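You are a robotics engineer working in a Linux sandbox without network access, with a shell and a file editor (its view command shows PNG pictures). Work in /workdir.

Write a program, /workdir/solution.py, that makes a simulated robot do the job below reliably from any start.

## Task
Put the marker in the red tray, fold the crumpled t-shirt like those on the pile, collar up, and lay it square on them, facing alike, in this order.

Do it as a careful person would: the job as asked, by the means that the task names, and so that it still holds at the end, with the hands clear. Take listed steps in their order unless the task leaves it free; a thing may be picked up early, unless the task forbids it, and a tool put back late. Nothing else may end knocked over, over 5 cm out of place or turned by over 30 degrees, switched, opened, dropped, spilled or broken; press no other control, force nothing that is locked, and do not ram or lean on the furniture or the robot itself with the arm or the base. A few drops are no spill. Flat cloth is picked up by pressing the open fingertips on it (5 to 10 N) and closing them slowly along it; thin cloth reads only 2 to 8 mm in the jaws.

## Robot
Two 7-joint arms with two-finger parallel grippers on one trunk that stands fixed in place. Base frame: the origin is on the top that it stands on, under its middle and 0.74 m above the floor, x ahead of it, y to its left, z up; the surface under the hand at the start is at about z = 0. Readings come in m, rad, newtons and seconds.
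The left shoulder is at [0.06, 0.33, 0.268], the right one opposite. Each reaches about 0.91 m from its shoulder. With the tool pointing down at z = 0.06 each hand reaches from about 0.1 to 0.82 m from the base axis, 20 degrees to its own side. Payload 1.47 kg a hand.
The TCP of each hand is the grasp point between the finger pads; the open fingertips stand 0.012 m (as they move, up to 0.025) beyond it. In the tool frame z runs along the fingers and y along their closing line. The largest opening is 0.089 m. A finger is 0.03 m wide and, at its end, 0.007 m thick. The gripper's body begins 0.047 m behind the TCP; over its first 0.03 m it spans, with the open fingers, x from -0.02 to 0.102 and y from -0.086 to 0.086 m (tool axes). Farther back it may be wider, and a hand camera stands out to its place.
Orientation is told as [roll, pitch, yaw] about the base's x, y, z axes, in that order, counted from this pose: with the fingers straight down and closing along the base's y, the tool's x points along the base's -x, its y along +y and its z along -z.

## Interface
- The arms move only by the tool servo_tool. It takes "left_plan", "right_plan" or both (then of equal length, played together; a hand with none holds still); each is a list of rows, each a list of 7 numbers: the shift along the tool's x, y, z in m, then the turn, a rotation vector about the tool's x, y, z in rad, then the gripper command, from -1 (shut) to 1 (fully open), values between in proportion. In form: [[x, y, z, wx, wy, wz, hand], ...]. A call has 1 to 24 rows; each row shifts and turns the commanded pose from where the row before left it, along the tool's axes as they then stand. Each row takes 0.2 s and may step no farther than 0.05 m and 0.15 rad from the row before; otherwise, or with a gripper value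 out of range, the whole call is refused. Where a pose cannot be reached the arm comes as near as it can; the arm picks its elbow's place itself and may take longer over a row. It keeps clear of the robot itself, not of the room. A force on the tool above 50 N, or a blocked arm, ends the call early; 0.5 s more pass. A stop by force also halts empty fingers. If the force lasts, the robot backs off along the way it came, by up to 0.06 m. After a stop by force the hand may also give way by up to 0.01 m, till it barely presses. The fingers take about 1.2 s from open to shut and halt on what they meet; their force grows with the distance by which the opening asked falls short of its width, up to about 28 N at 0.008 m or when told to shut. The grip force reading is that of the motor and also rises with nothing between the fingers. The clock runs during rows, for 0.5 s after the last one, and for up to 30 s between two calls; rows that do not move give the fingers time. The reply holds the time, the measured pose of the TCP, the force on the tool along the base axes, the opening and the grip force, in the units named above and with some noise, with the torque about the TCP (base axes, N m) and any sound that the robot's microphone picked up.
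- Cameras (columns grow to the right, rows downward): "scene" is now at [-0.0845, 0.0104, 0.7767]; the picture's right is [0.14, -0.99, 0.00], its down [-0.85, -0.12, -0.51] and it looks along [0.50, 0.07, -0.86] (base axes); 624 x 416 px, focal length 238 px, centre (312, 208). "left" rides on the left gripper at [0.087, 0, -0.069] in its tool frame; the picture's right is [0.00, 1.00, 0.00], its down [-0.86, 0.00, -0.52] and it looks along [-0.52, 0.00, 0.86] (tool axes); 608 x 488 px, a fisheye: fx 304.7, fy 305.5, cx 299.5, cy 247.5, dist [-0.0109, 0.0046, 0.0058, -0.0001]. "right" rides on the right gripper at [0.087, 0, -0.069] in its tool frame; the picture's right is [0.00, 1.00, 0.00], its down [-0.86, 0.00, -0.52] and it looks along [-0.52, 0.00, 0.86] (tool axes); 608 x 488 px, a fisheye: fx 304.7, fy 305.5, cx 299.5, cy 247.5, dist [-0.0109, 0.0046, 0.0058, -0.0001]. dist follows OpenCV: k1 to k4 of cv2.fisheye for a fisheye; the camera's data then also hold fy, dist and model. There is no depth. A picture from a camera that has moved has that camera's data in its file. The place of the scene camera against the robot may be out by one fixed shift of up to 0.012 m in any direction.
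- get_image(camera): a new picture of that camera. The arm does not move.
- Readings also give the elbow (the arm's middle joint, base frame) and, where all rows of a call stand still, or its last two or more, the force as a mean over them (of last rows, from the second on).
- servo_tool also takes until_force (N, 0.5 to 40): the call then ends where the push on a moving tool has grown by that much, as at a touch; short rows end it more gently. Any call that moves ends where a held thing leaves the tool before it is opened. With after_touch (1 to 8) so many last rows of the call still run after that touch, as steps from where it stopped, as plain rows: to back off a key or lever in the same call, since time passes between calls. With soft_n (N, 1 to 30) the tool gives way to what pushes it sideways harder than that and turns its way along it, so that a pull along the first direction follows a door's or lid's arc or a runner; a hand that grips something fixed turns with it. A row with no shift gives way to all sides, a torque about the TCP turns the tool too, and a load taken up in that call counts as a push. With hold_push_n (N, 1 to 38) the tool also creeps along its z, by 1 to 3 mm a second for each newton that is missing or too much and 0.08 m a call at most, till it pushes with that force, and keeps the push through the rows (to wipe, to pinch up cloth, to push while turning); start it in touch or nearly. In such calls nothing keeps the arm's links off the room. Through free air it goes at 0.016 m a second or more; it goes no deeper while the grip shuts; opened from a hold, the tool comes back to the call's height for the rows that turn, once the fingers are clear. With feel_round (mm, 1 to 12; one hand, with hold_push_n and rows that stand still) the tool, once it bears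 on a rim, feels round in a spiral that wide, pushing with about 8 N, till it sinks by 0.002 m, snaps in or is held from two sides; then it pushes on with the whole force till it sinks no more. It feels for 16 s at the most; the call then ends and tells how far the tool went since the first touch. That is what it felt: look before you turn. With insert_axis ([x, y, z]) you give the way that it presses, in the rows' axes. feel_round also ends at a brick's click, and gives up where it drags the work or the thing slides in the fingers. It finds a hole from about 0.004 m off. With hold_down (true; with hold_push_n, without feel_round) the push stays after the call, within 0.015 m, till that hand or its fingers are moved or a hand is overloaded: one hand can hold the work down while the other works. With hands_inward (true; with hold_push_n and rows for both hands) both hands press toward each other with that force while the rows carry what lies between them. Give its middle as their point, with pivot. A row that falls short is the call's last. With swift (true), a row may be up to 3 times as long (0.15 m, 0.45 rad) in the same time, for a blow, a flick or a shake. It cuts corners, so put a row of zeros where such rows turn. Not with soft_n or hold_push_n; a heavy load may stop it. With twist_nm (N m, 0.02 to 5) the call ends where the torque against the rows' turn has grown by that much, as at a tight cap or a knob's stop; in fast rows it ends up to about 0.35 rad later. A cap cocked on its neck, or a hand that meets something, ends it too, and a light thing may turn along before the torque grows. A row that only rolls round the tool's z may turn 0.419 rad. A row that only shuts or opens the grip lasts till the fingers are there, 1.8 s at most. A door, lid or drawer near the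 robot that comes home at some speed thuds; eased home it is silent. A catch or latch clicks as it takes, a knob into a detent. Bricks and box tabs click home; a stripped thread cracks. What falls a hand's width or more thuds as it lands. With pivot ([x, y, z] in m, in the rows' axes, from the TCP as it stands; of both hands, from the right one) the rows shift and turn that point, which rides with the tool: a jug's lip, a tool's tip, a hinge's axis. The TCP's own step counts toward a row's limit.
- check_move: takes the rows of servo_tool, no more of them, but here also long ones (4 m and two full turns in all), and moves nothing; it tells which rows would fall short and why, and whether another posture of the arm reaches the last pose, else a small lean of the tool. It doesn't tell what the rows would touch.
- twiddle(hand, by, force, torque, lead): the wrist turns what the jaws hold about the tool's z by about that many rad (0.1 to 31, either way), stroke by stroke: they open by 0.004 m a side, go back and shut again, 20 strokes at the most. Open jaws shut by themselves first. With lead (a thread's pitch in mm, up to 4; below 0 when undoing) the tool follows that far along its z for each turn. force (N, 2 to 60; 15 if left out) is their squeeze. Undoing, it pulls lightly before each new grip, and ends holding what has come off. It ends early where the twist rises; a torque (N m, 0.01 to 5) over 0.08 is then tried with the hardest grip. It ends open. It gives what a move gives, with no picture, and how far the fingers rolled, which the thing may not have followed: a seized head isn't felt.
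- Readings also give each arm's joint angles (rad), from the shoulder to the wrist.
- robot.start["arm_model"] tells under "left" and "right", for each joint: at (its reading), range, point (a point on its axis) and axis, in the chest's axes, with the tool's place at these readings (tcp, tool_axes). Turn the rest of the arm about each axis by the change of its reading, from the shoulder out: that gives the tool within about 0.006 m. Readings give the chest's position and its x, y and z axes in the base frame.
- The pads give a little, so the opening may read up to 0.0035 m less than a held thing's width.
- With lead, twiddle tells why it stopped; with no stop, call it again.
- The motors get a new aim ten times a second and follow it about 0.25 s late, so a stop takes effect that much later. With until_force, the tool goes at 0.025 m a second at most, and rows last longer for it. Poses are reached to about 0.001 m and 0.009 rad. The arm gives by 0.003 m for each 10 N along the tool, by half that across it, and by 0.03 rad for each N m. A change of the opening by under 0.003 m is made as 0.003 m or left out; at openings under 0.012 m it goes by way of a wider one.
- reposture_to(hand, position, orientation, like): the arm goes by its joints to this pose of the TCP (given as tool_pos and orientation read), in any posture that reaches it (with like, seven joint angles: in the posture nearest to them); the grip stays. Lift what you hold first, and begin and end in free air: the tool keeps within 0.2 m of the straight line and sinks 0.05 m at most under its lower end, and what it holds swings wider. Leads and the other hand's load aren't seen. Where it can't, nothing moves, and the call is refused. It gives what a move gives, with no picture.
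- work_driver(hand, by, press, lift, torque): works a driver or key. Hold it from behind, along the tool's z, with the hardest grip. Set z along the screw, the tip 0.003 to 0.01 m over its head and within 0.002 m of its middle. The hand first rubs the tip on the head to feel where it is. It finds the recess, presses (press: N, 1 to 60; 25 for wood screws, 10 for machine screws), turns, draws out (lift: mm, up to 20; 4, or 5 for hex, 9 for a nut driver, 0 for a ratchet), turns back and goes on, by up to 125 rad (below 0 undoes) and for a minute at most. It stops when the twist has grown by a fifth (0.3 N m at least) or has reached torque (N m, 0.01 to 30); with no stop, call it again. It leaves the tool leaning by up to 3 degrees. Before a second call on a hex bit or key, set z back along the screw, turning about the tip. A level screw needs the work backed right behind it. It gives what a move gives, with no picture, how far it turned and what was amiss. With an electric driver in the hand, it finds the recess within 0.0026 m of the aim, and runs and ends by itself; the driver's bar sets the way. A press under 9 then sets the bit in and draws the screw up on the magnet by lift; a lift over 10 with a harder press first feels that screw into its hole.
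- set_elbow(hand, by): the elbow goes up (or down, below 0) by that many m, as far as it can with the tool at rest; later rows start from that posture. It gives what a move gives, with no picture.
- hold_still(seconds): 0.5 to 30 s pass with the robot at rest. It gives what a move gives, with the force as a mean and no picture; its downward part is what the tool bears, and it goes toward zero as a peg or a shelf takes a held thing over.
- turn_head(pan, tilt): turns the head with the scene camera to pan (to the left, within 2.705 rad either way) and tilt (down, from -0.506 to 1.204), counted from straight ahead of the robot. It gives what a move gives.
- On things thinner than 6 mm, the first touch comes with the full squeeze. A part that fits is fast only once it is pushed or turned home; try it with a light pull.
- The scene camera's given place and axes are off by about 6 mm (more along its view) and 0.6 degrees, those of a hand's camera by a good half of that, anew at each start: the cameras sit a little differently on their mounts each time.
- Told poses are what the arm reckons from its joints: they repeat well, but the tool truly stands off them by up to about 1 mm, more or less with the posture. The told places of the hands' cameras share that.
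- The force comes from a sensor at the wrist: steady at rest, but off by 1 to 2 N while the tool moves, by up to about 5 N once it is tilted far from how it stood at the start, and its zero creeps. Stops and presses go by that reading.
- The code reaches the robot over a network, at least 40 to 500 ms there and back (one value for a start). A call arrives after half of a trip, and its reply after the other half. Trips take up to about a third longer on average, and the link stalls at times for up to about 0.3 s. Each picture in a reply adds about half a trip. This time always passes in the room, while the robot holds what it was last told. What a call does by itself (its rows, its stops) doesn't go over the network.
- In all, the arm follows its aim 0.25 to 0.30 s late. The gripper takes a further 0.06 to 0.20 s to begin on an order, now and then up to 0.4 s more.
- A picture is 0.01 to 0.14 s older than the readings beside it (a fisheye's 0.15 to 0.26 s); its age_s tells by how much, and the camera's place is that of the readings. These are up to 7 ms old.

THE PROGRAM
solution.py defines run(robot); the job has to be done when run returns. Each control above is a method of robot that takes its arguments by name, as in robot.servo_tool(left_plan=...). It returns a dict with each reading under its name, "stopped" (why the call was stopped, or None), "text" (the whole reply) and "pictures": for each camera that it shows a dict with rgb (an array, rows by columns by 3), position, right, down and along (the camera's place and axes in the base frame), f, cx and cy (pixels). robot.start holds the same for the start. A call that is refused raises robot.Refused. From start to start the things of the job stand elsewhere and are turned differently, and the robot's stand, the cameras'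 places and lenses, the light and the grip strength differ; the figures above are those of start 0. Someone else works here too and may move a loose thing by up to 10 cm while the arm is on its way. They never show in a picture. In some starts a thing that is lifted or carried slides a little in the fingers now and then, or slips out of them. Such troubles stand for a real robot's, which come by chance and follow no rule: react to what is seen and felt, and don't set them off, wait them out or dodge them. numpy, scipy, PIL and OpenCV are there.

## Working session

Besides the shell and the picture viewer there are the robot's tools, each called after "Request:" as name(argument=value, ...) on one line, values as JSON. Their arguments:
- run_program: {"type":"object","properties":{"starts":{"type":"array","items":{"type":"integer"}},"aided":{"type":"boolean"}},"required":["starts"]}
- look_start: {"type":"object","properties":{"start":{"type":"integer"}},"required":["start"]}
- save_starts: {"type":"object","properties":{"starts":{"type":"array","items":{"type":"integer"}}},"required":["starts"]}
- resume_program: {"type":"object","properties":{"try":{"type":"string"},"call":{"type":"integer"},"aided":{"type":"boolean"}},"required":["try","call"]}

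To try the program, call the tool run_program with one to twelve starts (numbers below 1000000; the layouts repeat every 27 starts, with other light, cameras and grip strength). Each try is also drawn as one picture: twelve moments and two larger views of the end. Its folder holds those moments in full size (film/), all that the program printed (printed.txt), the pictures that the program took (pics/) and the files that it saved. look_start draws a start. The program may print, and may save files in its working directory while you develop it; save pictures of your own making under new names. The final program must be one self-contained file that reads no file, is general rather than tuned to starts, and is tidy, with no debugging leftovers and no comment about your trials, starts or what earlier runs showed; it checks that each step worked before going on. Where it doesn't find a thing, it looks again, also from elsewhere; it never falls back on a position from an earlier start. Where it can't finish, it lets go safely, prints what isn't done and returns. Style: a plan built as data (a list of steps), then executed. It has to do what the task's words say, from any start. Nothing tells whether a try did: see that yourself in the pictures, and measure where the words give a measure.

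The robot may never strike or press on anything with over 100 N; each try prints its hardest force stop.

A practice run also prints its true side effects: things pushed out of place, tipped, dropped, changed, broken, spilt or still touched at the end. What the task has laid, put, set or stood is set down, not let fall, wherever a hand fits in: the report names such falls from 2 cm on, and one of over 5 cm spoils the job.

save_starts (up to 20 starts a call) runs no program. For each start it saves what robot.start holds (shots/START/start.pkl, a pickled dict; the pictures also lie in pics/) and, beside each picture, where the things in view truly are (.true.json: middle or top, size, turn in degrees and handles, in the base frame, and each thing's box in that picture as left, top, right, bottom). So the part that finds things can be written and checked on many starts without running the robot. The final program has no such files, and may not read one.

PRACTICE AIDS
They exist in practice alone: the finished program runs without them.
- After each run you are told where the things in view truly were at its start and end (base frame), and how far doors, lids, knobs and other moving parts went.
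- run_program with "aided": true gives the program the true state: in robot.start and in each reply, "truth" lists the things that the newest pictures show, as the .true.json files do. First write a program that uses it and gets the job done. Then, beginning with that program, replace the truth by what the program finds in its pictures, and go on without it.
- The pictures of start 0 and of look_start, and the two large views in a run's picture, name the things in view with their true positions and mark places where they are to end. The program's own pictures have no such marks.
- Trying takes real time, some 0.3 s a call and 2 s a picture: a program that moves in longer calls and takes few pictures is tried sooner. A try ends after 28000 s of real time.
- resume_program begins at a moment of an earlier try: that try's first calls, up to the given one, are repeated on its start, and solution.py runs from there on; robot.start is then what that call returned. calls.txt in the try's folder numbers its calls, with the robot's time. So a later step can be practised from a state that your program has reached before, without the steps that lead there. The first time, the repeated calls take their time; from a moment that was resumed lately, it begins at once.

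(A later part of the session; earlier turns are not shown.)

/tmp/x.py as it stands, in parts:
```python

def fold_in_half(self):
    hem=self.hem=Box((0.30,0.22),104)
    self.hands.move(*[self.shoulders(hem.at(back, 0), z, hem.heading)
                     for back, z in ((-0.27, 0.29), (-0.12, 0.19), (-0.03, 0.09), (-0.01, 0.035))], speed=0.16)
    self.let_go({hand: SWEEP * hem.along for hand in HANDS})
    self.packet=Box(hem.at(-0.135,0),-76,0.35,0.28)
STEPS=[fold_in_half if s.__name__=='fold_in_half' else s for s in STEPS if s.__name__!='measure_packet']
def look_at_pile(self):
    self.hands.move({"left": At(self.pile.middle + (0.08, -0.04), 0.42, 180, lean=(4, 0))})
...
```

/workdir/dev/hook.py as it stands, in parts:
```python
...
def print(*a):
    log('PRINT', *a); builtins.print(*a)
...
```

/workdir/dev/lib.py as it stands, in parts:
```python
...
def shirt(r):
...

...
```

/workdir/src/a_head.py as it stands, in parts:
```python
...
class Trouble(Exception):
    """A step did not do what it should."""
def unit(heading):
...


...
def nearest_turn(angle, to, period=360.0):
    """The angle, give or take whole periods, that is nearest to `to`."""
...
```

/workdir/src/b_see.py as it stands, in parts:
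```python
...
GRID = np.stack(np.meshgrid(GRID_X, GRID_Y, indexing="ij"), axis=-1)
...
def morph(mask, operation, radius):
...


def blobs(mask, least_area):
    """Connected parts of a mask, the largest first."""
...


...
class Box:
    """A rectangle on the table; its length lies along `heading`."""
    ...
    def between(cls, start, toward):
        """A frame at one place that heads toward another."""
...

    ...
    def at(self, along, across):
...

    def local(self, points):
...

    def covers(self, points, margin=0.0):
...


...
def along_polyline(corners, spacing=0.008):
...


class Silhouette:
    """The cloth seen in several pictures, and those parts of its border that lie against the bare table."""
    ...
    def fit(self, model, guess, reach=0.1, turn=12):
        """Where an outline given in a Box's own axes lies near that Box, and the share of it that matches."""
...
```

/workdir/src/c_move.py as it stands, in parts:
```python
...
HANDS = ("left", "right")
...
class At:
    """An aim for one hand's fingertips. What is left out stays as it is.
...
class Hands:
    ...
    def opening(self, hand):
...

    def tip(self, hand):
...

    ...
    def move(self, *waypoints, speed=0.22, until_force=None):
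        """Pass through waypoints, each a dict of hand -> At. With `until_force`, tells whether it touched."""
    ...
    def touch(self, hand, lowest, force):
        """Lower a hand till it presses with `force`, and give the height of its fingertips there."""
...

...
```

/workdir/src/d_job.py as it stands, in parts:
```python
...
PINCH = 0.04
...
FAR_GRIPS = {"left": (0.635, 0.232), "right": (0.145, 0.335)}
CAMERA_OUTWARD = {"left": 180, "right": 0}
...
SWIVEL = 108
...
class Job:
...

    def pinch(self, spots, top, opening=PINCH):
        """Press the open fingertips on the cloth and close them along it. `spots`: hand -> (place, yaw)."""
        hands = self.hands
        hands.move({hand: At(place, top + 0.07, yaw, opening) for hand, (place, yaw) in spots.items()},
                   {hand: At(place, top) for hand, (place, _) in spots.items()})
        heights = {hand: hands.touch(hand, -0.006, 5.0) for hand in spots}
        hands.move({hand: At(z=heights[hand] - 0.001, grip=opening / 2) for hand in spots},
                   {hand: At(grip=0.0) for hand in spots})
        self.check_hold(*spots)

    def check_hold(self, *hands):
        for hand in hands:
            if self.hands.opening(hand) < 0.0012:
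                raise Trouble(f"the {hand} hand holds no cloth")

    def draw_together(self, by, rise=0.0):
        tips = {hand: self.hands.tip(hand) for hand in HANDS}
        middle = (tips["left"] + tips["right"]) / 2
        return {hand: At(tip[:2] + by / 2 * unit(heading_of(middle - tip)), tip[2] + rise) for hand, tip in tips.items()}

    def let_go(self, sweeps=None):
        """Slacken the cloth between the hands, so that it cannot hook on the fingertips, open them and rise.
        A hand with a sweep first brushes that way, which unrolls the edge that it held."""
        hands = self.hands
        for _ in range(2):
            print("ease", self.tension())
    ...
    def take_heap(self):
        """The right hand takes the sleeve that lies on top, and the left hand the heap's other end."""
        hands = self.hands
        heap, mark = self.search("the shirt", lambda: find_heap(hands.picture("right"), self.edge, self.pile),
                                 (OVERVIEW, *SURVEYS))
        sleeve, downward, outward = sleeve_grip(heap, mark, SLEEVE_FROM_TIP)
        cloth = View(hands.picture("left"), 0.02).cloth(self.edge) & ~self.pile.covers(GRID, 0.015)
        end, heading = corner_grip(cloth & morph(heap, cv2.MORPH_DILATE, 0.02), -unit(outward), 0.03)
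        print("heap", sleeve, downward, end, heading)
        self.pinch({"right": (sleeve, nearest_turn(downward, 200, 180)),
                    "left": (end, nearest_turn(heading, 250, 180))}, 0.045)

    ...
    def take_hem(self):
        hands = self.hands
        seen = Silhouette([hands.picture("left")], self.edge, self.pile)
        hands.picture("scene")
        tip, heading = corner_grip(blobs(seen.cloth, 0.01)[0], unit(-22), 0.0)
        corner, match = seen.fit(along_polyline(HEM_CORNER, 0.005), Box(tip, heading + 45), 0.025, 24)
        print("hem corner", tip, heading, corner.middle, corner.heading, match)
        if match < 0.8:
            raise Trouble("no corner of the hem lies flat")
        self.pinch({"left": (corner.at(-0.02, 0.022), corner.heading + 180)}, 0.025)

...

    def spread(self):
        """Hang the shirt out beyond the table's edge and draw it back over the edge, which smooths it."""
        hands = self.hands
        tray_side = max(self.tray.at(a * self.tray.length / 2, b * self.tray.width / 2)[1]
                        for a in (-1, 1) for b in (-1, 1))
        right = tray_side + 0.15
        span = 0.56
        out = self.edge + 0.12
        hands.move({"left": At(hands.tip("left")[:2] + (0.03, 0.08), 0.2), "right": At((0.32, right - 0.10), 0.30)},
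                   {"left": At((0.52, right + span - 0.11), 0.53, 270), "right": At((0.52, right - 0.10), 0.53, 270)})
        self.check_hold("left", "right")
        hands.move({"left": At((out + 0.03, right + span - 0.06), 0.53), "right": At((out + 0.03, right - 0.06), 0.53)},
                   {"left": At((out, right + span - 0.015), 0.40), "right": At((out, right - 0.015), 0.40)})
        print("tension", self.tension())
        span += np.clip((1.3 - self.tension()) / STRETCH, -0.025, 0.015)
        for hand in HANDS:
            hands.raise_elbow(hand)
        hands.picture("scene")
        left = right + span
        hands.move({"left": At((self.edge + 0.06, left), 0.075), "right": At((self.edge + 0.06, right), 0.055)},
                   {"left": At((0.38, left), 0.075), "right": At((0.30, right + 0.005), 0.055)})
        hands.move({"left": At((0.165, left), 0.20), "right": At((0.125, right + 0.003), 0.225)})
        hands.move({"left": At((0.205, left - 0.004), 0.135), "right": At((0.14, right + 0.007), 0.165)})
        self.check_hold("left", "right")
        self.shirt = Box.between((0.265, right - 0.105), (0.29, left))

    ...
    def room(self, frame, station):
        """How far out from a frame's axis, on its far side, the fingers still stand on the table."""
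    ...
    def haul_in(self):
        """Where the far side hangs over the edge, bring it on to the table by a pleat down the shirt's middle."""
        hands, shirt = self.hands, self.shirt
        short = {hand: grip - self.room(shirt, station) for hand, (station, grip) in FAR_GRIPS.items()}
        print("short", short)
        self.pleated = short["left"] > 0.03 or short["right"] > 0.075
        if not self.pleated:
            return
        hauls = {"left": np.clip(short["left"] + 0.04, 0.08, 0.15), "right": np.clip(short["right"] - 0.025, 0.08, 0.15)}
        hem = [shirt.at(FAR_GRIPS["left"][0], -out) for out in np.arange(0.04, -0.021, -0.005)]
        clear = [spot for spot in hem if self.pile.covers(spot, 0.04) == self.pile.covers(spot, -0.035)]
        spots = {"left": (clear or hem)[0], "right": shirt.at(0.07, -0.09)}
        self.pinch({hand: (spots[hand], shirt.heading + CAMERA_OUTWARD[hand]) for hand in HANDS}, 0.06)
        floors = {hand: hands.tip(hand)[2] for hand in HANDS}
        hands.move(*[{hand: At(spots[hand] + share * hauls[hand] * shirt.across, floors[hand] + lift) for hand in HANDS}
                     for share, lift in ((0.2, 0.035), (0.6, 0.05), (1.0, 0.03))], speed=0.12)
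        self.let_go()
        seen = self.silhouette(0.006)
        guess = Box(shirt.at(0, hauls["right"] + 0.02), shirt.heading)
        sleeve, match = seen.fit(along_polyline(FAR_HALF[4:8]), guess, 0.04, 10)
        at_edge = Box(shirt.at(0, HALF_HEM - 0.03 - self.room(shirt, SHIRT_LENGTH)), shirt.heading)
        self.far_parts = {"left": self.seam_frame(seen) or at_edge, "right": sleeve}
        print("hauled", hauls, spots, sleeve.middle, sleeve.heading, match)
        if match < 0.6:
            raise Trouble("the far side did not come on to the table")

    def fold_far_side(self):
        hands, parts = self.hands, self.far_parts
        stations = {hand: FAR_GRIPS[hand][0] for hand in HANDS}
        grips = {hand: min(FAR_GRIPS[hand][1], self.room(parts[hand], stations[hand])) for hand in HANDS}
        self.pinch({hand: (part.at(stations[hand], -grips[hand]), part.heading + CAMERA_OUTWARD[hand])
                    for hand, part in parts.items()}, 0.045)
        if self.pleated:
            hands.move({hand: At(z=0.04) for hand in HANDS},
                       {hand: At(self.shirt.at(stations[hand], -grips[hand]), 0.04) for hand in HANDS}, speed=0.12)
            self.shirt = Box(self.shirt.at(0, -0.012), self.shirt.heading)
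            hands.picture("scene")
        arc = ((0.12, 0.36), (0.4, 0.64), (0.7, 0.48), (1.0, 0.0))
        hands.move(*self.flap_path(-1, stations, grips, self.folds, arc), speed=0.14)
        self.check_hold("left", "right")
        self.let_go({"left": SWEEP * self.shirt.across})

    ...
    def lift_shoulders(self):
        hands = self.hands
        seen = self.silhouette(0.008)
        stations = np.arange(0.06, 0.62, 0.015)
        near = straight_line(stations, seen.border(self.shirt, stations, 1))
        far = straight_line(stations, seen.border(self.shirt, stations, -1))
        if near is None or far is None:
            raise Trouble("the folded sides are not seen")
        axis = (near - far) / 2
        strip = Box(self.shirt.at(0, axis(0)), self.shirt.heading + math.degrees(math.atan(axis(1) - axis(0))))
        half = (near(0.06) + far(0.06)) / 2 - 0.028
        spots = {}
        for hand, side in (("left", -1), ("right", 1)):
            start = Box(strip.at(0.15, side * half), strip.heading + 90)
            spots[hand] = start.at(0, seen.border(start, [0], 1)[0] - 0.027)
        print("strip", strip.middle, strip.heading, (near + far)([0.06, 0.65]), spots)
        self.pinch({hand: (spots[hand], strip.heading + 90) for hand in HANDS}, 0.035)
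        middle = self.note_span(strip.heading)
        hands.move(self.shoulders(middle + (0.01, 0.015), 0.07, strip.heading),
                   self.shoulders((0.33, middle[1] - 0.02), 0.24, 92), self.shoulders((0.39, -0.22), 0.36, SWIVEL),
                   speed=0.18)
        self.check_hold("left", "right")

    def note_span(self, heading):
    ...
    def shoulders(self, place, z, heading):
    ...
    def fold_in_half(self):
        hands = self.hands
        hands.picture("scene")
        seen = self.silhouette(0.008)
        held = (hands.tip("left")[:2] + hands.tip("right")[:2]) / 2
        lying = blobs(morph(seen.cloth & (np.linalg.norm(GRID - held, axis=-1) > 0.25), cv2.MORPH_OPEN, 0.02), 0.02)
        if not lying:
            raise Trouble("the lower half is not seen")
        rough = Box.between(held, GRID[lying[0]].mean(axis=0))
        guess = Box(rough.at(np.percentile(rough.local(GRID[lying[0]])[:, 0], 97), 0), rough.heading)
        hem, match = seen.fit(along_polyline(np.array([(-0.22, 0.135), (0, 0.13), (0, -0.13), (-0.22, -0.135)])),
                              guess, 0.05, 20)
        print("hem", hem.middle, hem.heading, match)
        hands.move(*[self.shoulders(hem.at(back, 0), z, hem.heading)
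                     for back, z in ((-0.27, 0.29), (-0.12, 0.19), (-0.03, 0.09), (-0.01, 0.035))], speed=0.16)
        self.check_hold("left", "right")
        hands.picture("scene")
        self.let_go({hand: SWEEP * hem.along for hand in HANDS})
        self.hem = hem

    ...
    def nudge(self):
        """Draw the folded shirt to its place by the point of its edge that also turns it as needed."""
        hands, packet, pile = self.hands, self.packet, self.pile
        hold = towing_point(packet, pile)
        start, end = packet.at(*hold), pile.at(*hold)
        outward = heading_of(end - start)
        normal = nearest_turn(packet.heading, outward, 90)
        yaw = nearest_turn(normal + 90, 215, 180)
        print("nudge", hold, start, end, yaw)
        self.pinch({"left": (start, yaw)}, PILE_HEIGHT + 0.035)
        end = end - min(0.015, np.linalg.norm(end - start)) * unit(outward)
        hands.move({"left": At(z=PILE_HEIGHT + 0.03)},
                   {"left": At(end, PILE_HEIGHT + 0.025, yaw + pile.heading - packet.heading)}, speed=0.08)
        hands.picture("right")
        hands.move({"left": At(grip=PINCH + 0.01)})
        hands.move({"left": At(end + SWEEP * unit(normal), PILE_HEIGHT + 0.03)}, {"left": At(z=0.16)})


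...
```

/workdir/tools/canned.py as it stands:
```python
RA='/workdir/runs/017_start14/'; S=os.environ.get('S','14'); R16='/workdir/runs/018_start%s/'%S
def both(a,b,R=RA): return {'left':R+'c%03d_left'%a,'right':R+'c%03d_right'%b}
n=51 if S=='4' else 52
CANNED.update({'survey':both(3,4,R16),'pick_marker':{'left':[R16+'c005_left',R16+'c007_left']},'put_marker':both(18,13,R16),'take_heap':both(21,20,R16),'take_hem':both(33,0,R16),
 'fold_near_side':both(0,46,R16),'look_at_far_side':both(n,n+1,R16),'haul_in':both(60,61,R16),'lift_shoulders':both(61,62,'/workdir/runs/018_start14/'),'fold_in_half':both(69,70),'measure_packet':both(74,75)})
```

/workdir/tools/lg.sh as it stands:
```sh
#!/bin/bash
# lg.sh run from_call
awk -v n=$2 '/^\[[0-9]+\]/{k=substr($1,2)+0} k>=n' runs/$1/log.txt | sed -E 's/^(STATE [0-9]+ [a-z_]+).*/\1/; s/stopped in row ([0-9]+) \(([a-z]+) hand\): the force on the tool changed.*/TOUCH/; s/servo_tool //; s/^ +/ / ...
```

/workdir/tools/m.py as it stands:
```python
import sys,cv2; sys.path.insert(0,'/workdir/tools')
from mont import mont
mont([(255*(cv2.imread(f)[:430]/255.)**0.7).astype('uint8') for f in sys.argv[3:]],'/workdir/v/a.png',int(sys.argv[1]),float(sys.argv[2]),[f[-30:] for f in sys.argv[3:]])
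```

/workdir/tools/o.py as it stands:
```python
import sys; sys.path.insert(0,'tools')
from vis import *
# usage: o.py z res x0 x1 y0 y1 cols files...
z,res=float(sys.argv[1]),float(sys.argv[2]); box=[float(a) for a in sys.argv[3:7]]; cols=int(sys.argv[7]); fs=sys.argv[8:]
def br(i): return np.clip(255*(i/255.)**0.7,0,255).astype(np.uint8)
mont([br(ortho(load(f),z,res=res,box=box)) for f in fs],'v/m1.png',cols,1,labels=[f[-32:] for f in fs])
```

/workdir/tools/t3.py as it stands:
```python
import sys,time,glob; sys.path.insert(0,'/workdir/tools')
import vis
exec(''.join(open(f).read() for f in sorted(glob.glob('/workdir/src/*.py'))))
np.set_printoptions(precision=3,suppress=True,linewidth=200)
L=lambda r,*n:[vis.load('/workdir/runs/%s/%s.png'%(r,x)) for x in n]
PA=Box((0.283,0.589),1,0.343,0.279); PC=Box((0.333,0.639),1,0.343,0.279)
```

View /workdir/v/a.png

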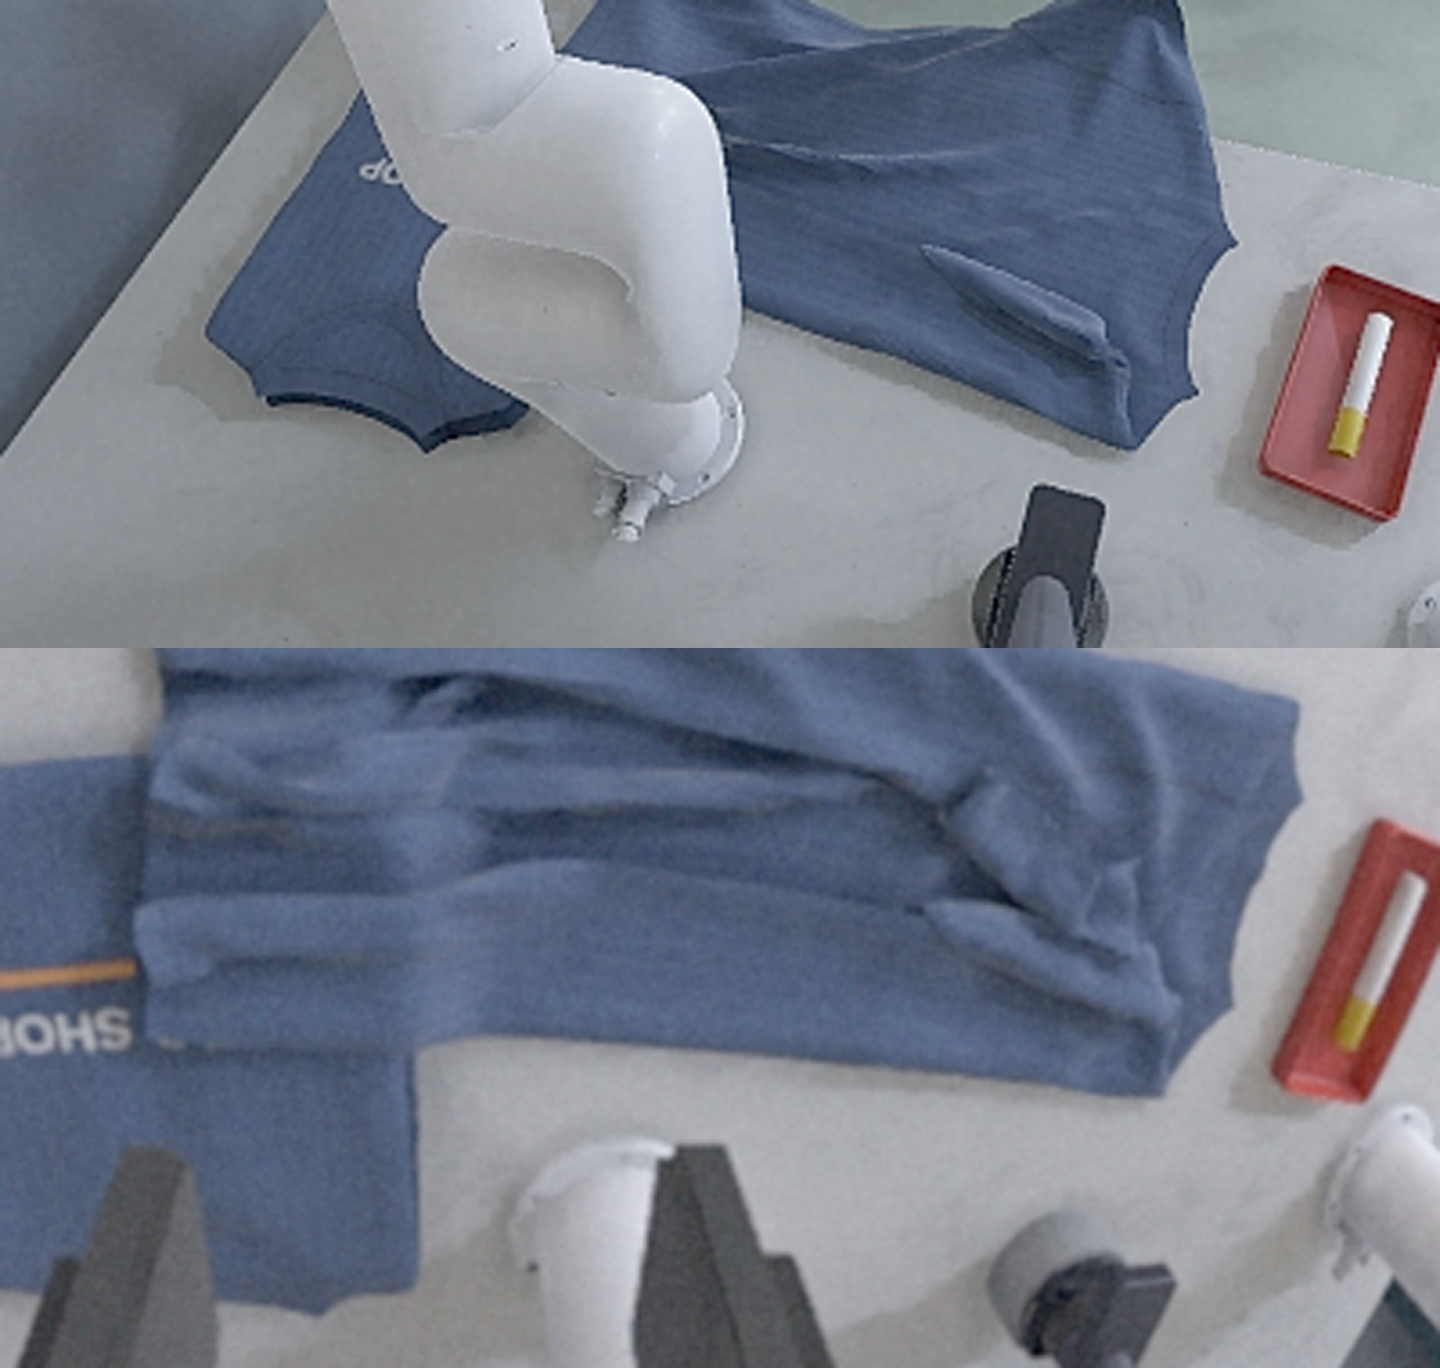

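```bash
cd /workdir && python3 - <<'E'
p='src/d_job.py'; s=open(p).read()
a=s.index("    def pinch("); b=s.index("    def check_hold")
s=s[:a]+'''    def pinch(self, spots, top, opening=PINCH):
        """Press the open fingertips on the cloth and close them along it; a hand that misses tries farther in.

        `spots`: hand -> (place, yaw, the heading that leads farther on to the cloth)."""
        hands = self.hands
        for _ in range(3):
            hands.move({hand: At(place, top + 0.05, yaw, opening) for hand, (place, yaw, _) in spots.items()},
                       {hand: At(place, top) for hand, (place, _, _) in spots.items()})
            heights = {hand: hands.touch(hand, -0.006, 5.0) for hand in spots}
            hands.move({hand: At(z=heights[hand] - 0.001, grip=opening / 2) for hand in spots},
                       {hand: At(grip=0.0) for hand in spots})
            spots = {hand: (place + 0.014 * unit(inward), yaw, inward)
                     for hand, (place, yaw, inward) in spots.items() if hands.opening(hand) < 0.0012}
            if not spots:
                return
            print("missed", spots)
            hands.move({hand: At(z=top + 0.02) for hand in spots})
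        self.check_hold(*spots)

    def off_step(self, spots):
        """The first of some spots at which both fingers stand on the pile, or both beside it."""
        level = [spot for spot in spots if self.pile.covers(spot, 0.04) == self.pile.covers(spot, -0.035)]
        return (level or spots)[0]

'''+s[b:]
s=s.replace('''self.pinch({"right": (sleeve, nearest_turn(downward, 200, 180)),
                    "left": (end, nearest_turn(heading, 250, 180))}, 0.045)''','''self.pinch({"right": (sleeve, nearest_turn(downward, 200, 180), downward),
                    "left": (end, nearest_turn(heading, 250, 180), heading + 180)}, 0.045)''')
s=s.replace("(corner.at(-0.02, 0.022), corner.heading + 180)}","(corner.at(-0.02, 0.022), corner.heading + 180, corner.heading + 135)}")
s=s.replace('''        hands.move({"left": At((0.165, left), 0.20), "right": At((0.125, right + 0.003), 0.225)})
''','''        more = np.interp(self.edge, (0.47, 0.57, 0.62), (1.0, 0.35, 0.1))
        hands.move({"left": At((0.22 - 0.055 * more, left), 0.17 + 0.03 * more),
                    "right": At((0.155 - 0.03 * more, right + 0.003), 0.205 + 0.02 * more)})
''')
s=s.replace("Box.between((0.265, right - 0.105), (0.29, left))","Box.between((0.255, right - 0.105), (0.31 - 0.025 * more, left))")
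s=s.replace('''np.clip(short["left"] + 0.04, 0.08, 0.15)''','''np.clip(short["left"] + 0.01, 0.08, 0.15)''')
s=s.replace('''        clear = [spot for spot in hem if self.pile.covers(spot, 0.04) == self.pile.covers(spot, -0.035)]
        spots = {"left": (clear or hem)[0], "right": shirt.at(0.07, -0.09)}
        self.pinch({hand: (spots[hand], shirt.heading + CAMERA_OUTWARD[hand]) for hand in HANDS}, 0.06)
''','''        spots = {"left": self.off_step(hem), "right": shirt.at(0.07, -0.09)}
        self.pinch({hand: (spots[hand], shirt.heading + CAMERA_OUTWARD[hand], shirt.heading + CAMERA_OUTWARD[hand])
                    for hand in HANDS}, 0.06)
''')
a=s.index("        stations = {hand: FAR_GRIPS[hand][0] for hand in HANDS}\n        grips = {hand: min("); b=s.index("            self.shirt = Box(self.shirt.at(0, -0.012)")
s=s[:a]+'''        spots = {}
        for hand, (station, grip) in FAR_GRIPS.items():
            part = parts[hand]
            spot = self.off_step([part.at(at, -min(grip, self.room(part, at))) for at in station - np.arange(0, 0.16, 0.01)])
            spots[hand] = spot, part.heading + CAMERA_OUTWARD[hand], part.heading + 90
        self.pinch(spots, 0.045)
        held = {hand: parts[hand].local(hands.tip(hand)[:2]) for hand in HANDS}
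        stations, grips = {hand: held[hand][0] for hand in HANDS}, {hand: -held[hand][1] for hand in HANDS}
        if self.pleated:
            hands.move(*[{hand: At(self.shirt.at(stations[hand], slack - grips[hand]), z) for hand in HANDS}
                         for slack, z in ((0.05, 0.10), (0.0, 0.085))], speed=0.12)
'''+s[b:]
s=s.replace('''self.pinch({hand: (spots[hand], strip.heading + 90) for hand in HANDS}, 0.035)''','''self.pinch({hand: (spots[hand], strip.heading + 90, strip.heading) for hand in HANDS}, 0.035)''')
s=s.replace('''self.shoulders((0.33, middle[1] - 0.02), 0.24, 92), self.shoulders((0.39, -0.22), 0.36, SWIVEL),''',
 '''self.shoulders((0.33, middle[1] - 0.02), 0.24, 92),
                   self.shoulders((0.40, self.tray_side() - 0.06), 0.32, SWIVEL),''')
s=s.replace('''        tray_side = max(self.tray.at(a * self.tray.length / 2, b * self.tray.width / 2)[1]
                        for a in (-1, 1) for b in (-1, 1))
        right = tray_side + 0.15
''','''        right = self.tray_side() + 0.15
''')
s=s.replace('''    def spread(self):''','''    def tray_side(self):
        """The y up to which the tray reaches."""
        return max(self.tray.at(a * self.tray.length / 2, b * self.tray.width / 2)[1] for a in (-1, 1) for b in (-1, 1))

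    def spread(self):''')
s=s.replace("seen.cloth & (np.linalg.norm(GRID - held, axis=-1) > 0.25)","seen.cloth & (GRID[..., 1] > held[1] + 0.2)")
s=s.replace('''        print("hem", hem.middle, hem.heading, match)
''','''        print("hem", hem.middle, hem.heading, match)
        if match < 0.6:
            raise Trouble("the hem does not lie flat")
''')
s=s.replace("heading + 90)\n                    for hand, side in","heading + 90, packet.heading)\n                    for hand, side in")
s=s.replace('''self.pinch({"left": (start, yaw)}''','''self.pinch({"left": (start, yaw, normal + 180)}''')
open(p,'w').write(s)
E
cat > /tmp/f.py <<'E'
exec(open('/workdir/tools/t3.py').read())
seen=Silhouette(L('019_start4','c081_left','c082_right'),0.477,Box((0.183,0.589),1,0.343,0.279),0.008)
held=np.array([0.39,-0.22])
lying = blobs(morph(seen.cloth & (GRID[..., 1] > held[1] + 0.2), cv2.MORPH_OPEN, 0.02), 0.02)
rough = Box.between(held, GRID[lying[0]].mean(axis=0))
guess = Box(rough.at(np.percentile(rough.local(GRID[lying[0]])[:, 0], 97), 0), rough.heading)
hem, match = seen.fit(along_polyline(np.array([(-0.22, 0.135), (0, 0.13), (0, -0.13), (-0.22, -0.135)])),guess, 0.05, 20)
print(hem.middle,hem.heading,match)
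E
python3 /tmp/f.py; python3 tools/build.py /tmp/x.py && python3 tools/mock.py | tail -18 | grep -v ease; S=4 python3 tools/mock.py | tail -22| grep -v ease; python3 tools/build.py
```

```text
[0.322 0.142] 100.86416319581888 1.0
far side [ 0.2807 -0.1581] 88.25855561335877 1.0 [0.1253 0.0923]
short {'left': np.float64(-0.011113339375926401), 'right': np.float64(0.0769890431500469)}
sol", line 1079, in run
  File "sol", line 836, in haul_in
  File "sol", line 613, in silhouette
  File "sol", line 515, in picture
  File "sol", line 1039, in call
  File "/workdir/tools/mock.py", line 64, in get_image
    return {'pictures':{camera:vis.load((f or CANNED[None][camera])+'.png')}}
                               ~~~~~~~~^^^^^^^^^^^^^^^^^^^^^^^^^^^^^^^^^^^^
  File "/workdir/tools/vis.py", line 5, in load
    c=json.load(open(png[:-4]+'.json'))
                ~~~~^^^^^^^^^^^^^^^^^^
FileNotFoundError: [Errno 2] No such file or directory: '/workdir/runs/018_start14/c060_left.json'

time 96.00000000000001
near side [ 0.2668 -0.0863] 88.36131763777014 1.0
far side [ 0.2675 -0.0863] 88.4233216230375 1.0 [0.1303 0.111 ]
short {'left': np.float64(0.07000249110620857), 'right': np.float64(0.15951515432032476)}
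hauled {'left': np.float64(0.08000249110620856), 'right': np.float64(0.13451515432032476)} {'left': array([0.3249, 0.5474]), 'right': array([ 0.3594, -0.0188])} [ 0.0957 -0.0611] 77.62370902635737 1.0
strip [ 0.3198 -0.0877] 87.83054827523009 [0.2874 0.2406] {'left': array([ 0.4348, -0.1091]), 'right': array([ 0.2032, -0.1083])}
MOCK fold_in_half {} (np.float64(0.038), 2, 3)
MOCK lay_packet {} (np.float64(0.049), 0, 3)
MOCK lay_packet {} (np.float64(0.015), 0, 3)
nudge [-0.0568  0.1116] [0.1961 0.614 ] [0.1329 0.698 ] 174.0
MOCK nudge {'left elbow': -0.094} (np.float64(0.402), 1, 4)
MOCK look_at_pile {'left elbow': -0.088} (np.float64(0.406), 1, 4)
time 178.79999999999998
```

Request:
run_program(starts=[14,6], aided=true)

```text
start 14: the program ran to its end; ended at 192 s after 91 calls; force stops 0; side effects: none; picture: runs/020_start14/film.png
truly, at the start (base frame, m): marker middle [0.521, 0.473, 0.01], turned 78.0 degrees; red tray top [0.343, -0.26, 0.004], turned 91.0 degrees; blue work t-shirt middle [0.352, 0.154, 0.02], its own corners (two of the hem, then the upper outer ends) [[0.428, -0.099, 0.01], [0.367, 0.095, 0.001], [0.333, 0.195, 0.02], [0.362, -0.111, 0.006]], the middle of its top edge [0.324, 0.108, 0.002], 25% lying open; red tray middle [0.343, -0.26, 0.013], turned 91.0 degrees; folded blue t-shirt middle [0.277, 0.589, 0.029], turned 91.0 degrees; folded blue t-shirt middle [0.271, 0.583, 0.01], turned 89.0 degrees
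truly, at the end (base frame, m): marker middle [0.34, -0.264, 0.014], turned -179.0 degrees; red tray top [0.343, -0.26, 0.004], turned 91.0 degrees; blue work t-shirt middle [0.408, 0.406, 0.031], its own corners (two of the hem, then the upper outer ends) [[0.378, 0.171, 0.008], [0.33, 0.28, 0.011], [0.46, 0.658, 0.044], [0.431, 0.284, 0.057]], the middle of its top edge [0.249, 0.514, 0.041], 36% lying open; folded blue t-shirt middle [0.277, 0.589, 0.029], turned 91.0 degrees; folded blue t-shirt middle [0.271, 0.583, 0.01], turned 89.0 degrees
heap [ 0.3147 -0.044 ] 32.72757855140159 [0.3493 0.4061] 94.42140103967643
hem corner [0.4779 0.0906] -33.18968596833281 [0.4865 0.0797] 8.289996518170437 1.0
tension 0.65
near side [ 0.2624 -0.1601] 86.68058025218212 1.0
ease 0.49959906680324795
ease 0.19583576633750063
seam [0.252 0.254 0.253 0.253 0.254 0.253 0.251 0.25  0.25  0.249 0.248]
far side [ 0.2603 -0.1607] 85.66002794884095 1.0 [0.1415 0.1274]
short {'left': np.float64(-0.0024949407712644978), 'right': np.float64(0.06331797789877586)}
ease 0.02504704217635355
ease 0.02504704217635355
strip [ 0.2739 -0.1617] 85.80379178254354 [0.2755 0.2575] {'left': array([ 0.3873, -0.1149]), 'right': array([ 0.1681, -0.1028])}
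hem [0.3135 0.1541] 98.0887531407716 0.9166666666666666
ease 0.4752610149648876
ease 0.39933666367041104
ends [0.141 0.145 0.149 0.176 0.163 0.163 0.157 0.155 0.151 0.149 0.148 0.146 0.146 0.146 0.148 0.148 0.148 0.15  0.154 0.16  0.162 0.157 0.158] [0.182 0.182 0.184 0.184 0.184 0.184 0.184 0.185 0.186 0.187 0.186 0.185 0.185 0.185 0.185 0.183 0.183 0.181 0.181 0.181 0.181 0.182 0.18 ] [-0.13    0.0033]
packet [0.337  0.0154] -79.01148802125414 0.3468 0.27215686274509804
print [ 0.342  -0.0461] -81.01994152690713 0.17530561869379213 [-0.0615  0.0047] [-0.0637 -0.0024]
ease 0.20038719943588523
ease 0.20038719943588523
Traceback (most recent call last):
  File "solution.py", line 1079, in run
    snapshot(job, spy, step.__name__); step(job)
                                       ~~~~^^^^^
  File "solution.py", line 983, in look_at_pile
    raise Trouble("the folded shirt's print is not seen")
<run_path>.Trouble: the folded shirt's print is not seen

start 6: the program ran to its end; ended at 228 s after 99 calls; force stops 0; side effects: none; picture: runs/020_start6/film.png
truly, at the start (base frame, m): marker middle [0.563, 0.412, 0.01], turned 68.0 degrees; red tray top [0.363, -0.19, 0.004], turned 94.0 degrees; blue work t-shirt middle [0.402, 0.204, 0.02], its own corners (two of the hem, then the upper outer ends) [[0.478, -0.049, 0.01], [0.417, 0.145, 0.001], [0.383, 0.245, 0.02], [0.412, -0.061, 0.006]], the middle of its top edge [0.374, 0.158, 0.002], 25% lying open; red tray middle [0.363, -0.19, 0.013], turned 94.0 degrees
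truly, at the end (base frame, m): marker middle [0.36, -0.185, 0.014], turned -177.0 degrees; red tray top [0.363, -0.19, 0.004], turned 94.0 degrees; blue work t-shirt middle [0.372, 0.56, 0.045], its own corners (two of the hem, then the upper outer ends) [[0.526, 0.55, 0.002], [0.268, 0.584, 0.041], [0.345, 0.58, 0.053], [0.325, 0.307, 0.001]], the middle of its top edge [0.204, 0.606, 0.041], 32% lying open; folded blue t-shirt middle [0.326, 0.64, 0.029], turned 91.0 degrees; folded blue t-shirt middle [0.321, 0.633, 0.01], turned 89.0 degrees
heap [0.3612 0.0136] 31.130102354156 [0.3967 0.4364] 97.4616554983203
hem corner [0.5706 0.0511] -33.84037814821009 [0.578  0.0454] 10.659621852108819 1.0
tension 1.2
near side [ 0.2379 -0.0801] 84.13433370449329 1.0
ease 0.29472295939773097
ease 0.29472295939773097
seam [0.268 0.269 0.27  0.269 0.27  0.267 0.266 0.265 0.262 0.259 0.256]
far side [ 0.2394 -0.071 ] 82.03534790440068 1.0  
0.146
short {'left': np.float64(-0.03378127862547356), 'right': np.float64(0.0006619559005282549)}
ease -0.07461688096221494
ease -0.07461688096221494
strip [ 0.2463 -0.0719] 82.35365451585204 [0.2728 0.2794] {'left': array([ 0.3603, -0.0378]), 'right': array([ 0.1462, -0.003 ])}
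hem [0.3233 0.231 ] 100.8299762447581 1.0
ease -0.002595451426274015
ease -0.002595451426274015
ends [0.156 0.166 0.179 0.174 0.171 0.168 0.166 0.165 0.165 0.163 0.165 0.165 0.167 0.169 0.171 0.175 0.181 0.182 0.176 0.17  0.167 0.162 0.16 ] [0.167 0.167 0.167 0.168 0.168 0.168 0.168 0.169 0.17  0.17  0.17  0.17  0.17  0.17  0.169 0.169 0.165 0.163 0.161 0.161 0.159 0.159 0.158] [-0.13  -0.001]
packet [0.3482 0.1087] -78.97852787899988 0.34640000000000004 0.2770454545454546
print [0.3653 0.0519] -83.29633805749961 0.17159875061083907 [-0.0584 -0.0103] [-0.0657 -0.0017]
ease 0.15023286332352928
ease 0.15023286332352928
on pile [0.3347 0.5073] 3.557067976652661 0.15252856110466184 pile [0.3316 0.637 ] 0.0
nudge [-0.0033  0.1102] [0.3246 0.6171] [0.3283 0.7472] 183.55706797665266
Traceback (most recent call last):
  File "solution.py", line 1079, in run
    snapshot(job, spy, step.__name__); step(job)
                                       ~~~~^^^^^
  File "solution.py", line 983, in look_at_pile
    raise Trouble("the folded shirt's print is not seen")
<run_path>.Trouble: the folded shirt's print is not seen
```

```bash
cd /workdir; for R in runs/020_start14 runs/020_start6; do ls $R/c0[5-9]*.png | xargs -n1 basename | tr '\n' ' '; grep STATE $R/log.txt | cut -d' ' -f2,3 | tail -9 | tr '\n' ';'; echo; done; A=runs/020_start14; C=runs/020_start6; python3 tools/o.py 0.01 0.0016 0.0 0.65 -0.3 0.8 2 $A/c062_right.png $C/c061_right.png $A/c069_left.png $C/c068_left.png $A/c077_right.png $C/c075_right.png 2>&1 | tail -1
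```

```text
c052_left.png c053_right.png c061_left.png c062_right.png c068_scene.png c069_left.png c070_right.png c072_scene.png c076_left.png c077_right.png c084_scene.png c086_scene.png c090_scene.png c091_left.png 51 look_at_far_side;53 haul_in;53 fold_far_side;60 lift_shoulders;67 fold_in_half;75 measure_packet;77 lift_packet;82 lay_packet;88 look_at_pile;
c051_left.png c052_right.png c060_left.png c061_right.png c067_scene.png c068_left.png c069_right.png c071_scene.png c074_left.png c075_right.png c082_scene.png c084_scene.png c088_scene.png c089_left.png c094_right.png c098_scene.png c099_left.png 52 fold_far_side;59 lift_shoulders;66 fold_in_half;73 measure_packet;75 lift_packet;80 lay_packet;86 look_at_pile;89 nudge;96 look_at_pile;
```

View /workdir/v/m1.png

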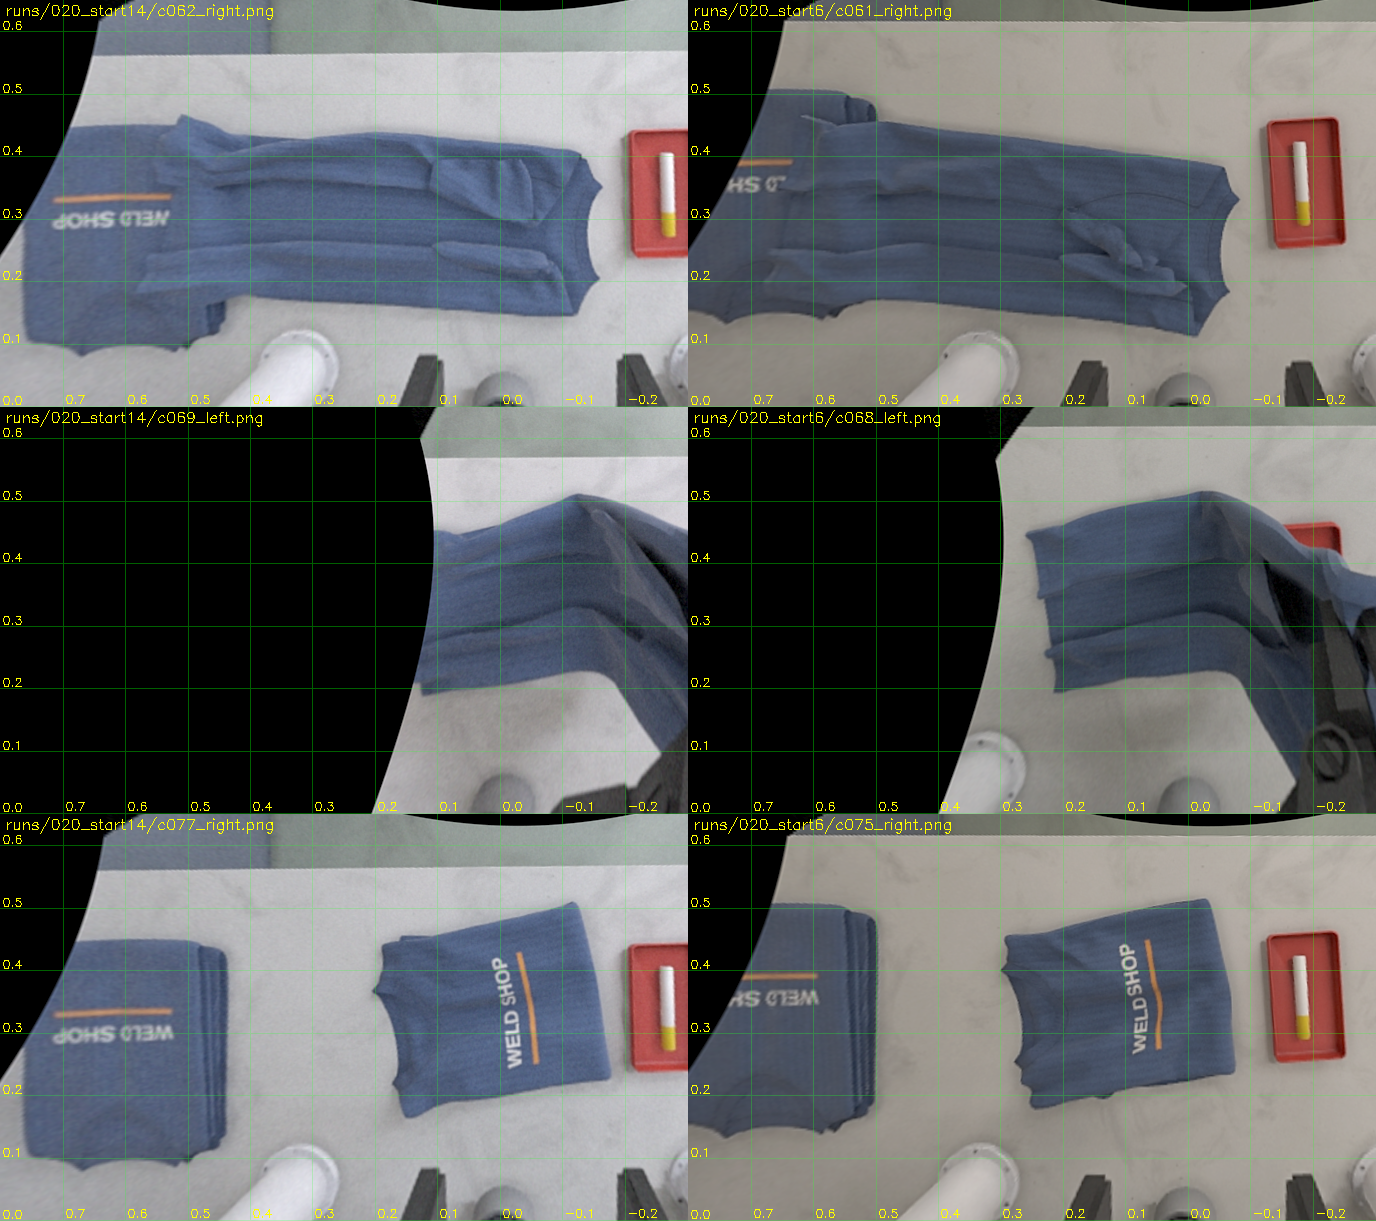

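```bash
cd /workdir && A=runs/020_start14; C=runs/020_start6; python3 tools/m.py 3 0.85 $A/c084_scene.png $A/c086_scene.png $A/c091_left.png $C/c082_scene.png $C/c084_scene.png $C/c089_left.png $C/c094_right.png $C/c098_scene.png $C/c099_left.png; tools/lg.sh 020_start14 75 | head -34; tools/lg.sh 020_start6 73 | grep -E "TRUTH|^ [lr] " | head -50
```

```text
[75] rows=16 t=156.0 real=1201 
 l [0.3993,0.4413,0.4439] [-0.0,2.0,-180.0] F [0.0,0.0,0.2] w 0.05 E 0.004
 r [0.3784,-0.0279,0.4445] [1.0,3.0,180.0] F [0.1,0.1,0.1] w 0.0496 E 0.0739
STATE 75 measure_packet
[76] pic c076_left 0.202
 TRUTH {'top_z': 0.04,'own_corners': [[0.254,0.136,0.007],[0.368,0.157,0.009],[0.426,0.074,0.029],[0.281,0.046,0.012]],'neck': [0.299,0.176,0.002]}
[77] pic c077_right 0.162
PRINT ends [0.141 0.145 0.149 0.176 0.163 0.163 0.157 0.155 0.151 0.149 0.148 0.146 0.146 0.146 0.148 0.148 0.148 0.15  0.154 0.16  0.162 0.157 0.158] [0.182 0.182 0.184 0.184 0.184 0.184 0.
PRINT packet [0.337  0.0154] -79.01148802125414 0.3468 0.27215686274509804
PRINT print [ 0.342  -0.0461] -81.01994152690713 0.17530561869379213 [-0.0615  0.0047] [-0.0637 -0.0024]
STATE 77 lift_packet
[78] rows=12 t=159.7 real=1209 
 l [0.4195,0.1499,0.069] [-0.0,0.0,-169.0] F [-0.6,-0.2,0.3] w 0.04 E 0.1269
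 r [0.2104,0.1102,0.068] [1.0,-0.0,-169.0] F [0.4,0.2,0.1] w 0.0396 E 0.1389
[79] rows=3 t=162.2 real=1230 TOUCH
 l [0.4198,0.1498,0.0333] [0.0,0.0,-169.0] F [-0.2,0.2,2.9] w 0.0405 E 0.1589
[80] rows=3 t=164.6 real=1260 TOUCH
 r [0.211,0.1108,0.034] [1.0,-0.0,-169.0] F [-0.2,0.2,3.3] w 0.04 E 0.154
[81] rows=2 t=170.5 real=1349 
 l [0.4207,0.1493,0.0338] [0.0,0.0,-169.0] F [0.0,-0.6,6.2] w 0.0041 E 0.159
 r [0.2115,0.1106,0.0339] [0.0,-0.0,-169.0] F [0.4,-0.5,4.3] w 0.0024 E 0.155
[82] rows=16 t=174.3 real=1393 
 l [0.5245,0.2779,0.3946] [0.0,0.0,-134.0] F [-1.2,-0.3,-0.1] w 0.0028 E 0.1082
 r [0.3748,0.122,0.3934] [0.0,-0.0,-134.0] F [0.2,0.5,-0.7] w 0.0024 E 0.1609
STATE 82 lay_packet
[83] rows=8 t=177.3 real=1420 
 l [0.5132,0.5434,0.3843] [0.0,0.0,-90.0] F [-0.4,-1.3,-0.2] w 0.0028 E 0.133
 r [0.5058,0.312,0.3776] [27.0,33.0,-81.0] F [-1.8,-0.3,0.7] w 0.0024 E 0.2131
[84] pic c084_scene 0.043
 TRUTH {'top_z': 0.38,'own_corners': [[0.375,0.168,0.008],[0.332,0.279,0.011],[0.551,0.61,0.137],[0.535,0.289,0.124]],'neck': [0.492,0.454,0.308]}
[85] rows=18 t=182.2 real=1468 
 l [0.2391,0.6135,0.0865] [0.0,0.0,-89.0] F [-0.4,-0.5,0.4] w 0.0028 E 0.0331
 r [0.2392,0.3887,0.0855] [4.0,13.0,-89.0] F [-0.6,-0.1,0.2] w 0.0024 E 0.1672
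[86] pic c086_scene 0.038
 l [0.3988,0.4401,0.4446] [0.0,2.0,180.0] F [-0.3,-0.3,-0.4] w 0.0504 E -0.0039
 r [0.3792,-0.0307,0.4445] [0.0,3.0,-180.0] F [-0.5,0.0,0.3] w 0.0497 E 0.0728
 TRUTH {'top_z': 0.047,'own_corners': [[0.268,0.222,0.007],[0.351,0.236,0.014],[0.413,0.147,0.009],[0.225,0.134,0.01]],'neck': [0.329,0.266,0.002]}
 l [0.4361,0.2284,0.0706] [-0.0,0.0,-169.0] F [-0.4,-0.2,0.2] w 0.0396 E 0.1169
 r [0.2227,0.1862,0.0693] [0.0,-0.0,-169.0] F [-0.4,-0.1,0.2] w 0.0404 E 0.159
 l [0.4369,0.2279,0.0344] [0.0,0.0,-169.0] F [0.0,0.1,2.6] w 0.0396 E 0.1469
 r [0.2232,0.1874,0.0362] [0.0,0.0,-169.0] F [-0.3,0.0,3.6] w 0.0404 E 0.167
 l [0.4377,0.2278,0.0357] [0.0,1.0,-169.0] F [-1.1,1.3,7.0] w 0.0081 E 0.1462
 r [0.2228,0.1872,0.0357] [-0.0,-0.0,-169.0] F [-0.2,0.2,4.4] w 0.0029 E 0.1669
 l [0.5268,0.2795,0.3945] [0.0,0.0,-134.0] F [-0.1,-0.2,-1.1] w 0.0052 E 0.1111
 r [0.3728,0.1194,0.393] [0.0,0.0,-134.0] F [-0.1,0.3,0.1] w 0.0029 E 0.157
 l [0.516,0.546,0.3844] [0.0,0.0,-90.0] F [-0.2,-0.6,-0.9] w 0.0052 E 0.1419
 r [0.5053,0.3097,0.3774] [26.0,32.0,-82.0] F [-0.2,0.8,-0.1] w 0.0023 E 0.212
 TRUTH {'top_z': 0.381,'own_corners': [[0.523,0.555,0.002],[0.504,0.476,0.307],[0.523,0.527,0.232],[0.528,0.282,0.146]],'neck': [0.47,0.469,0.317]}
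 l [0.2406,0.6155,0.0865] [0.0,0.0,-90.0] F [-0.1,-0.3,0.6] w 0.0052 E 0.022
 r [0.2383,0.3874,0.085] [3.0,13.0,-90.0] F [0.0,0.0,0.5] w 0.0023 E 0.165
 TRUTH {'top_z': 0.086,'own_corners': [[0.525,0.551,0.002],[0.269,0.58,0.04],[0.35,0.567,0.055],[0.385,0.268,0.001]],'neck': [0.217,0.533,0.041]}
 l [0.2407,0.6155,0.0867] [0.0,0.0,-90.0] F [-0.4,-0.1,0.0] w 0.0501 E 0.022
 r [0.2394,0.3877,0.0847] [3.0,13.0,-90.0] F [-0.1,0.3,0.4] w 0.0501 E 0.166
 l [0.3981,0.4397,0.4444] [0.0,2.0,-180.0] F [-0.3,-0.2,0.1] w 0.0501 E -0.006
 r [0.3777,-0.0318,0.4437] [-0.0,3.0,-180.0] F [-0.3,0.3,0.5] w 0.0501 E 0.07
 l [0.409,0.5969,0.4446] [-0.0,4.0,-180.0] F [-0.4,-0.3,-0.3] w 0.0501 E 0.057
 TRUTH {'top_z': 0.086,'own_corners': [[0.525,0.551,0.002],[0.269,0.58,0.041],[0.35,0.567,0.055],[0.385,0.268,0.001]],'neck': [0.216,0.531,0.041]}
 l [0.3238,0.6174,0.0994] [0.0,0.0,-176.0] F [-0.4,0.1,0.6] w 0.0412 E 0.0681
 l [0.3241,0.618,0.0747] [0.0,0.0,-176.0] F [-0.4,-0.7,4.0] w 0.0387 E 0.1059
 l [0.3251,0.6178,0.075] [0.0,0.0,-176.0] F [-0.1,-2.1,6.9] w 0.0068 E 0.105
 l [0.3277,0.7314,0.0891] [-0.0,0.0,-180.0] F [-0.2,-1.0,0.3] w 0.0064 E 0.1932
 TRUTH {'top_z': 0.094,'own_corners': [[0.526,0.55,0.002],[0.268,0.584,0.041],[0.345,0.58,0.053],[0.325,0.307,0.001]],'neck': [0.205,0.606,0.041]}
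 l [0.3278,0.7311,0.0893] [-0.0,0.0,-180.0] F [-0.3,-0.2,0.2] w 0.0491 E 0.193
 l [0.3244,0.7761,0.1853] [-0.0,0.0,-180.0] F [-0.2,0.2,0.4] w 0.0491 E 0.1751
 l [0.4085,0.5945,0.4436] [-0.0,4.0,-180.0] F [0.0,-0.2,0.1] w 0.0491 E 0.0531
 TRUTH {'top_z': 0.093,'own_corners': [[0.526,0.55,0.002],[0.268,0.584,0.041],[0.345,0.58,0.053],[0.325,0.307,0.001]],'neck': [0.204,0.606,0.041]}
```

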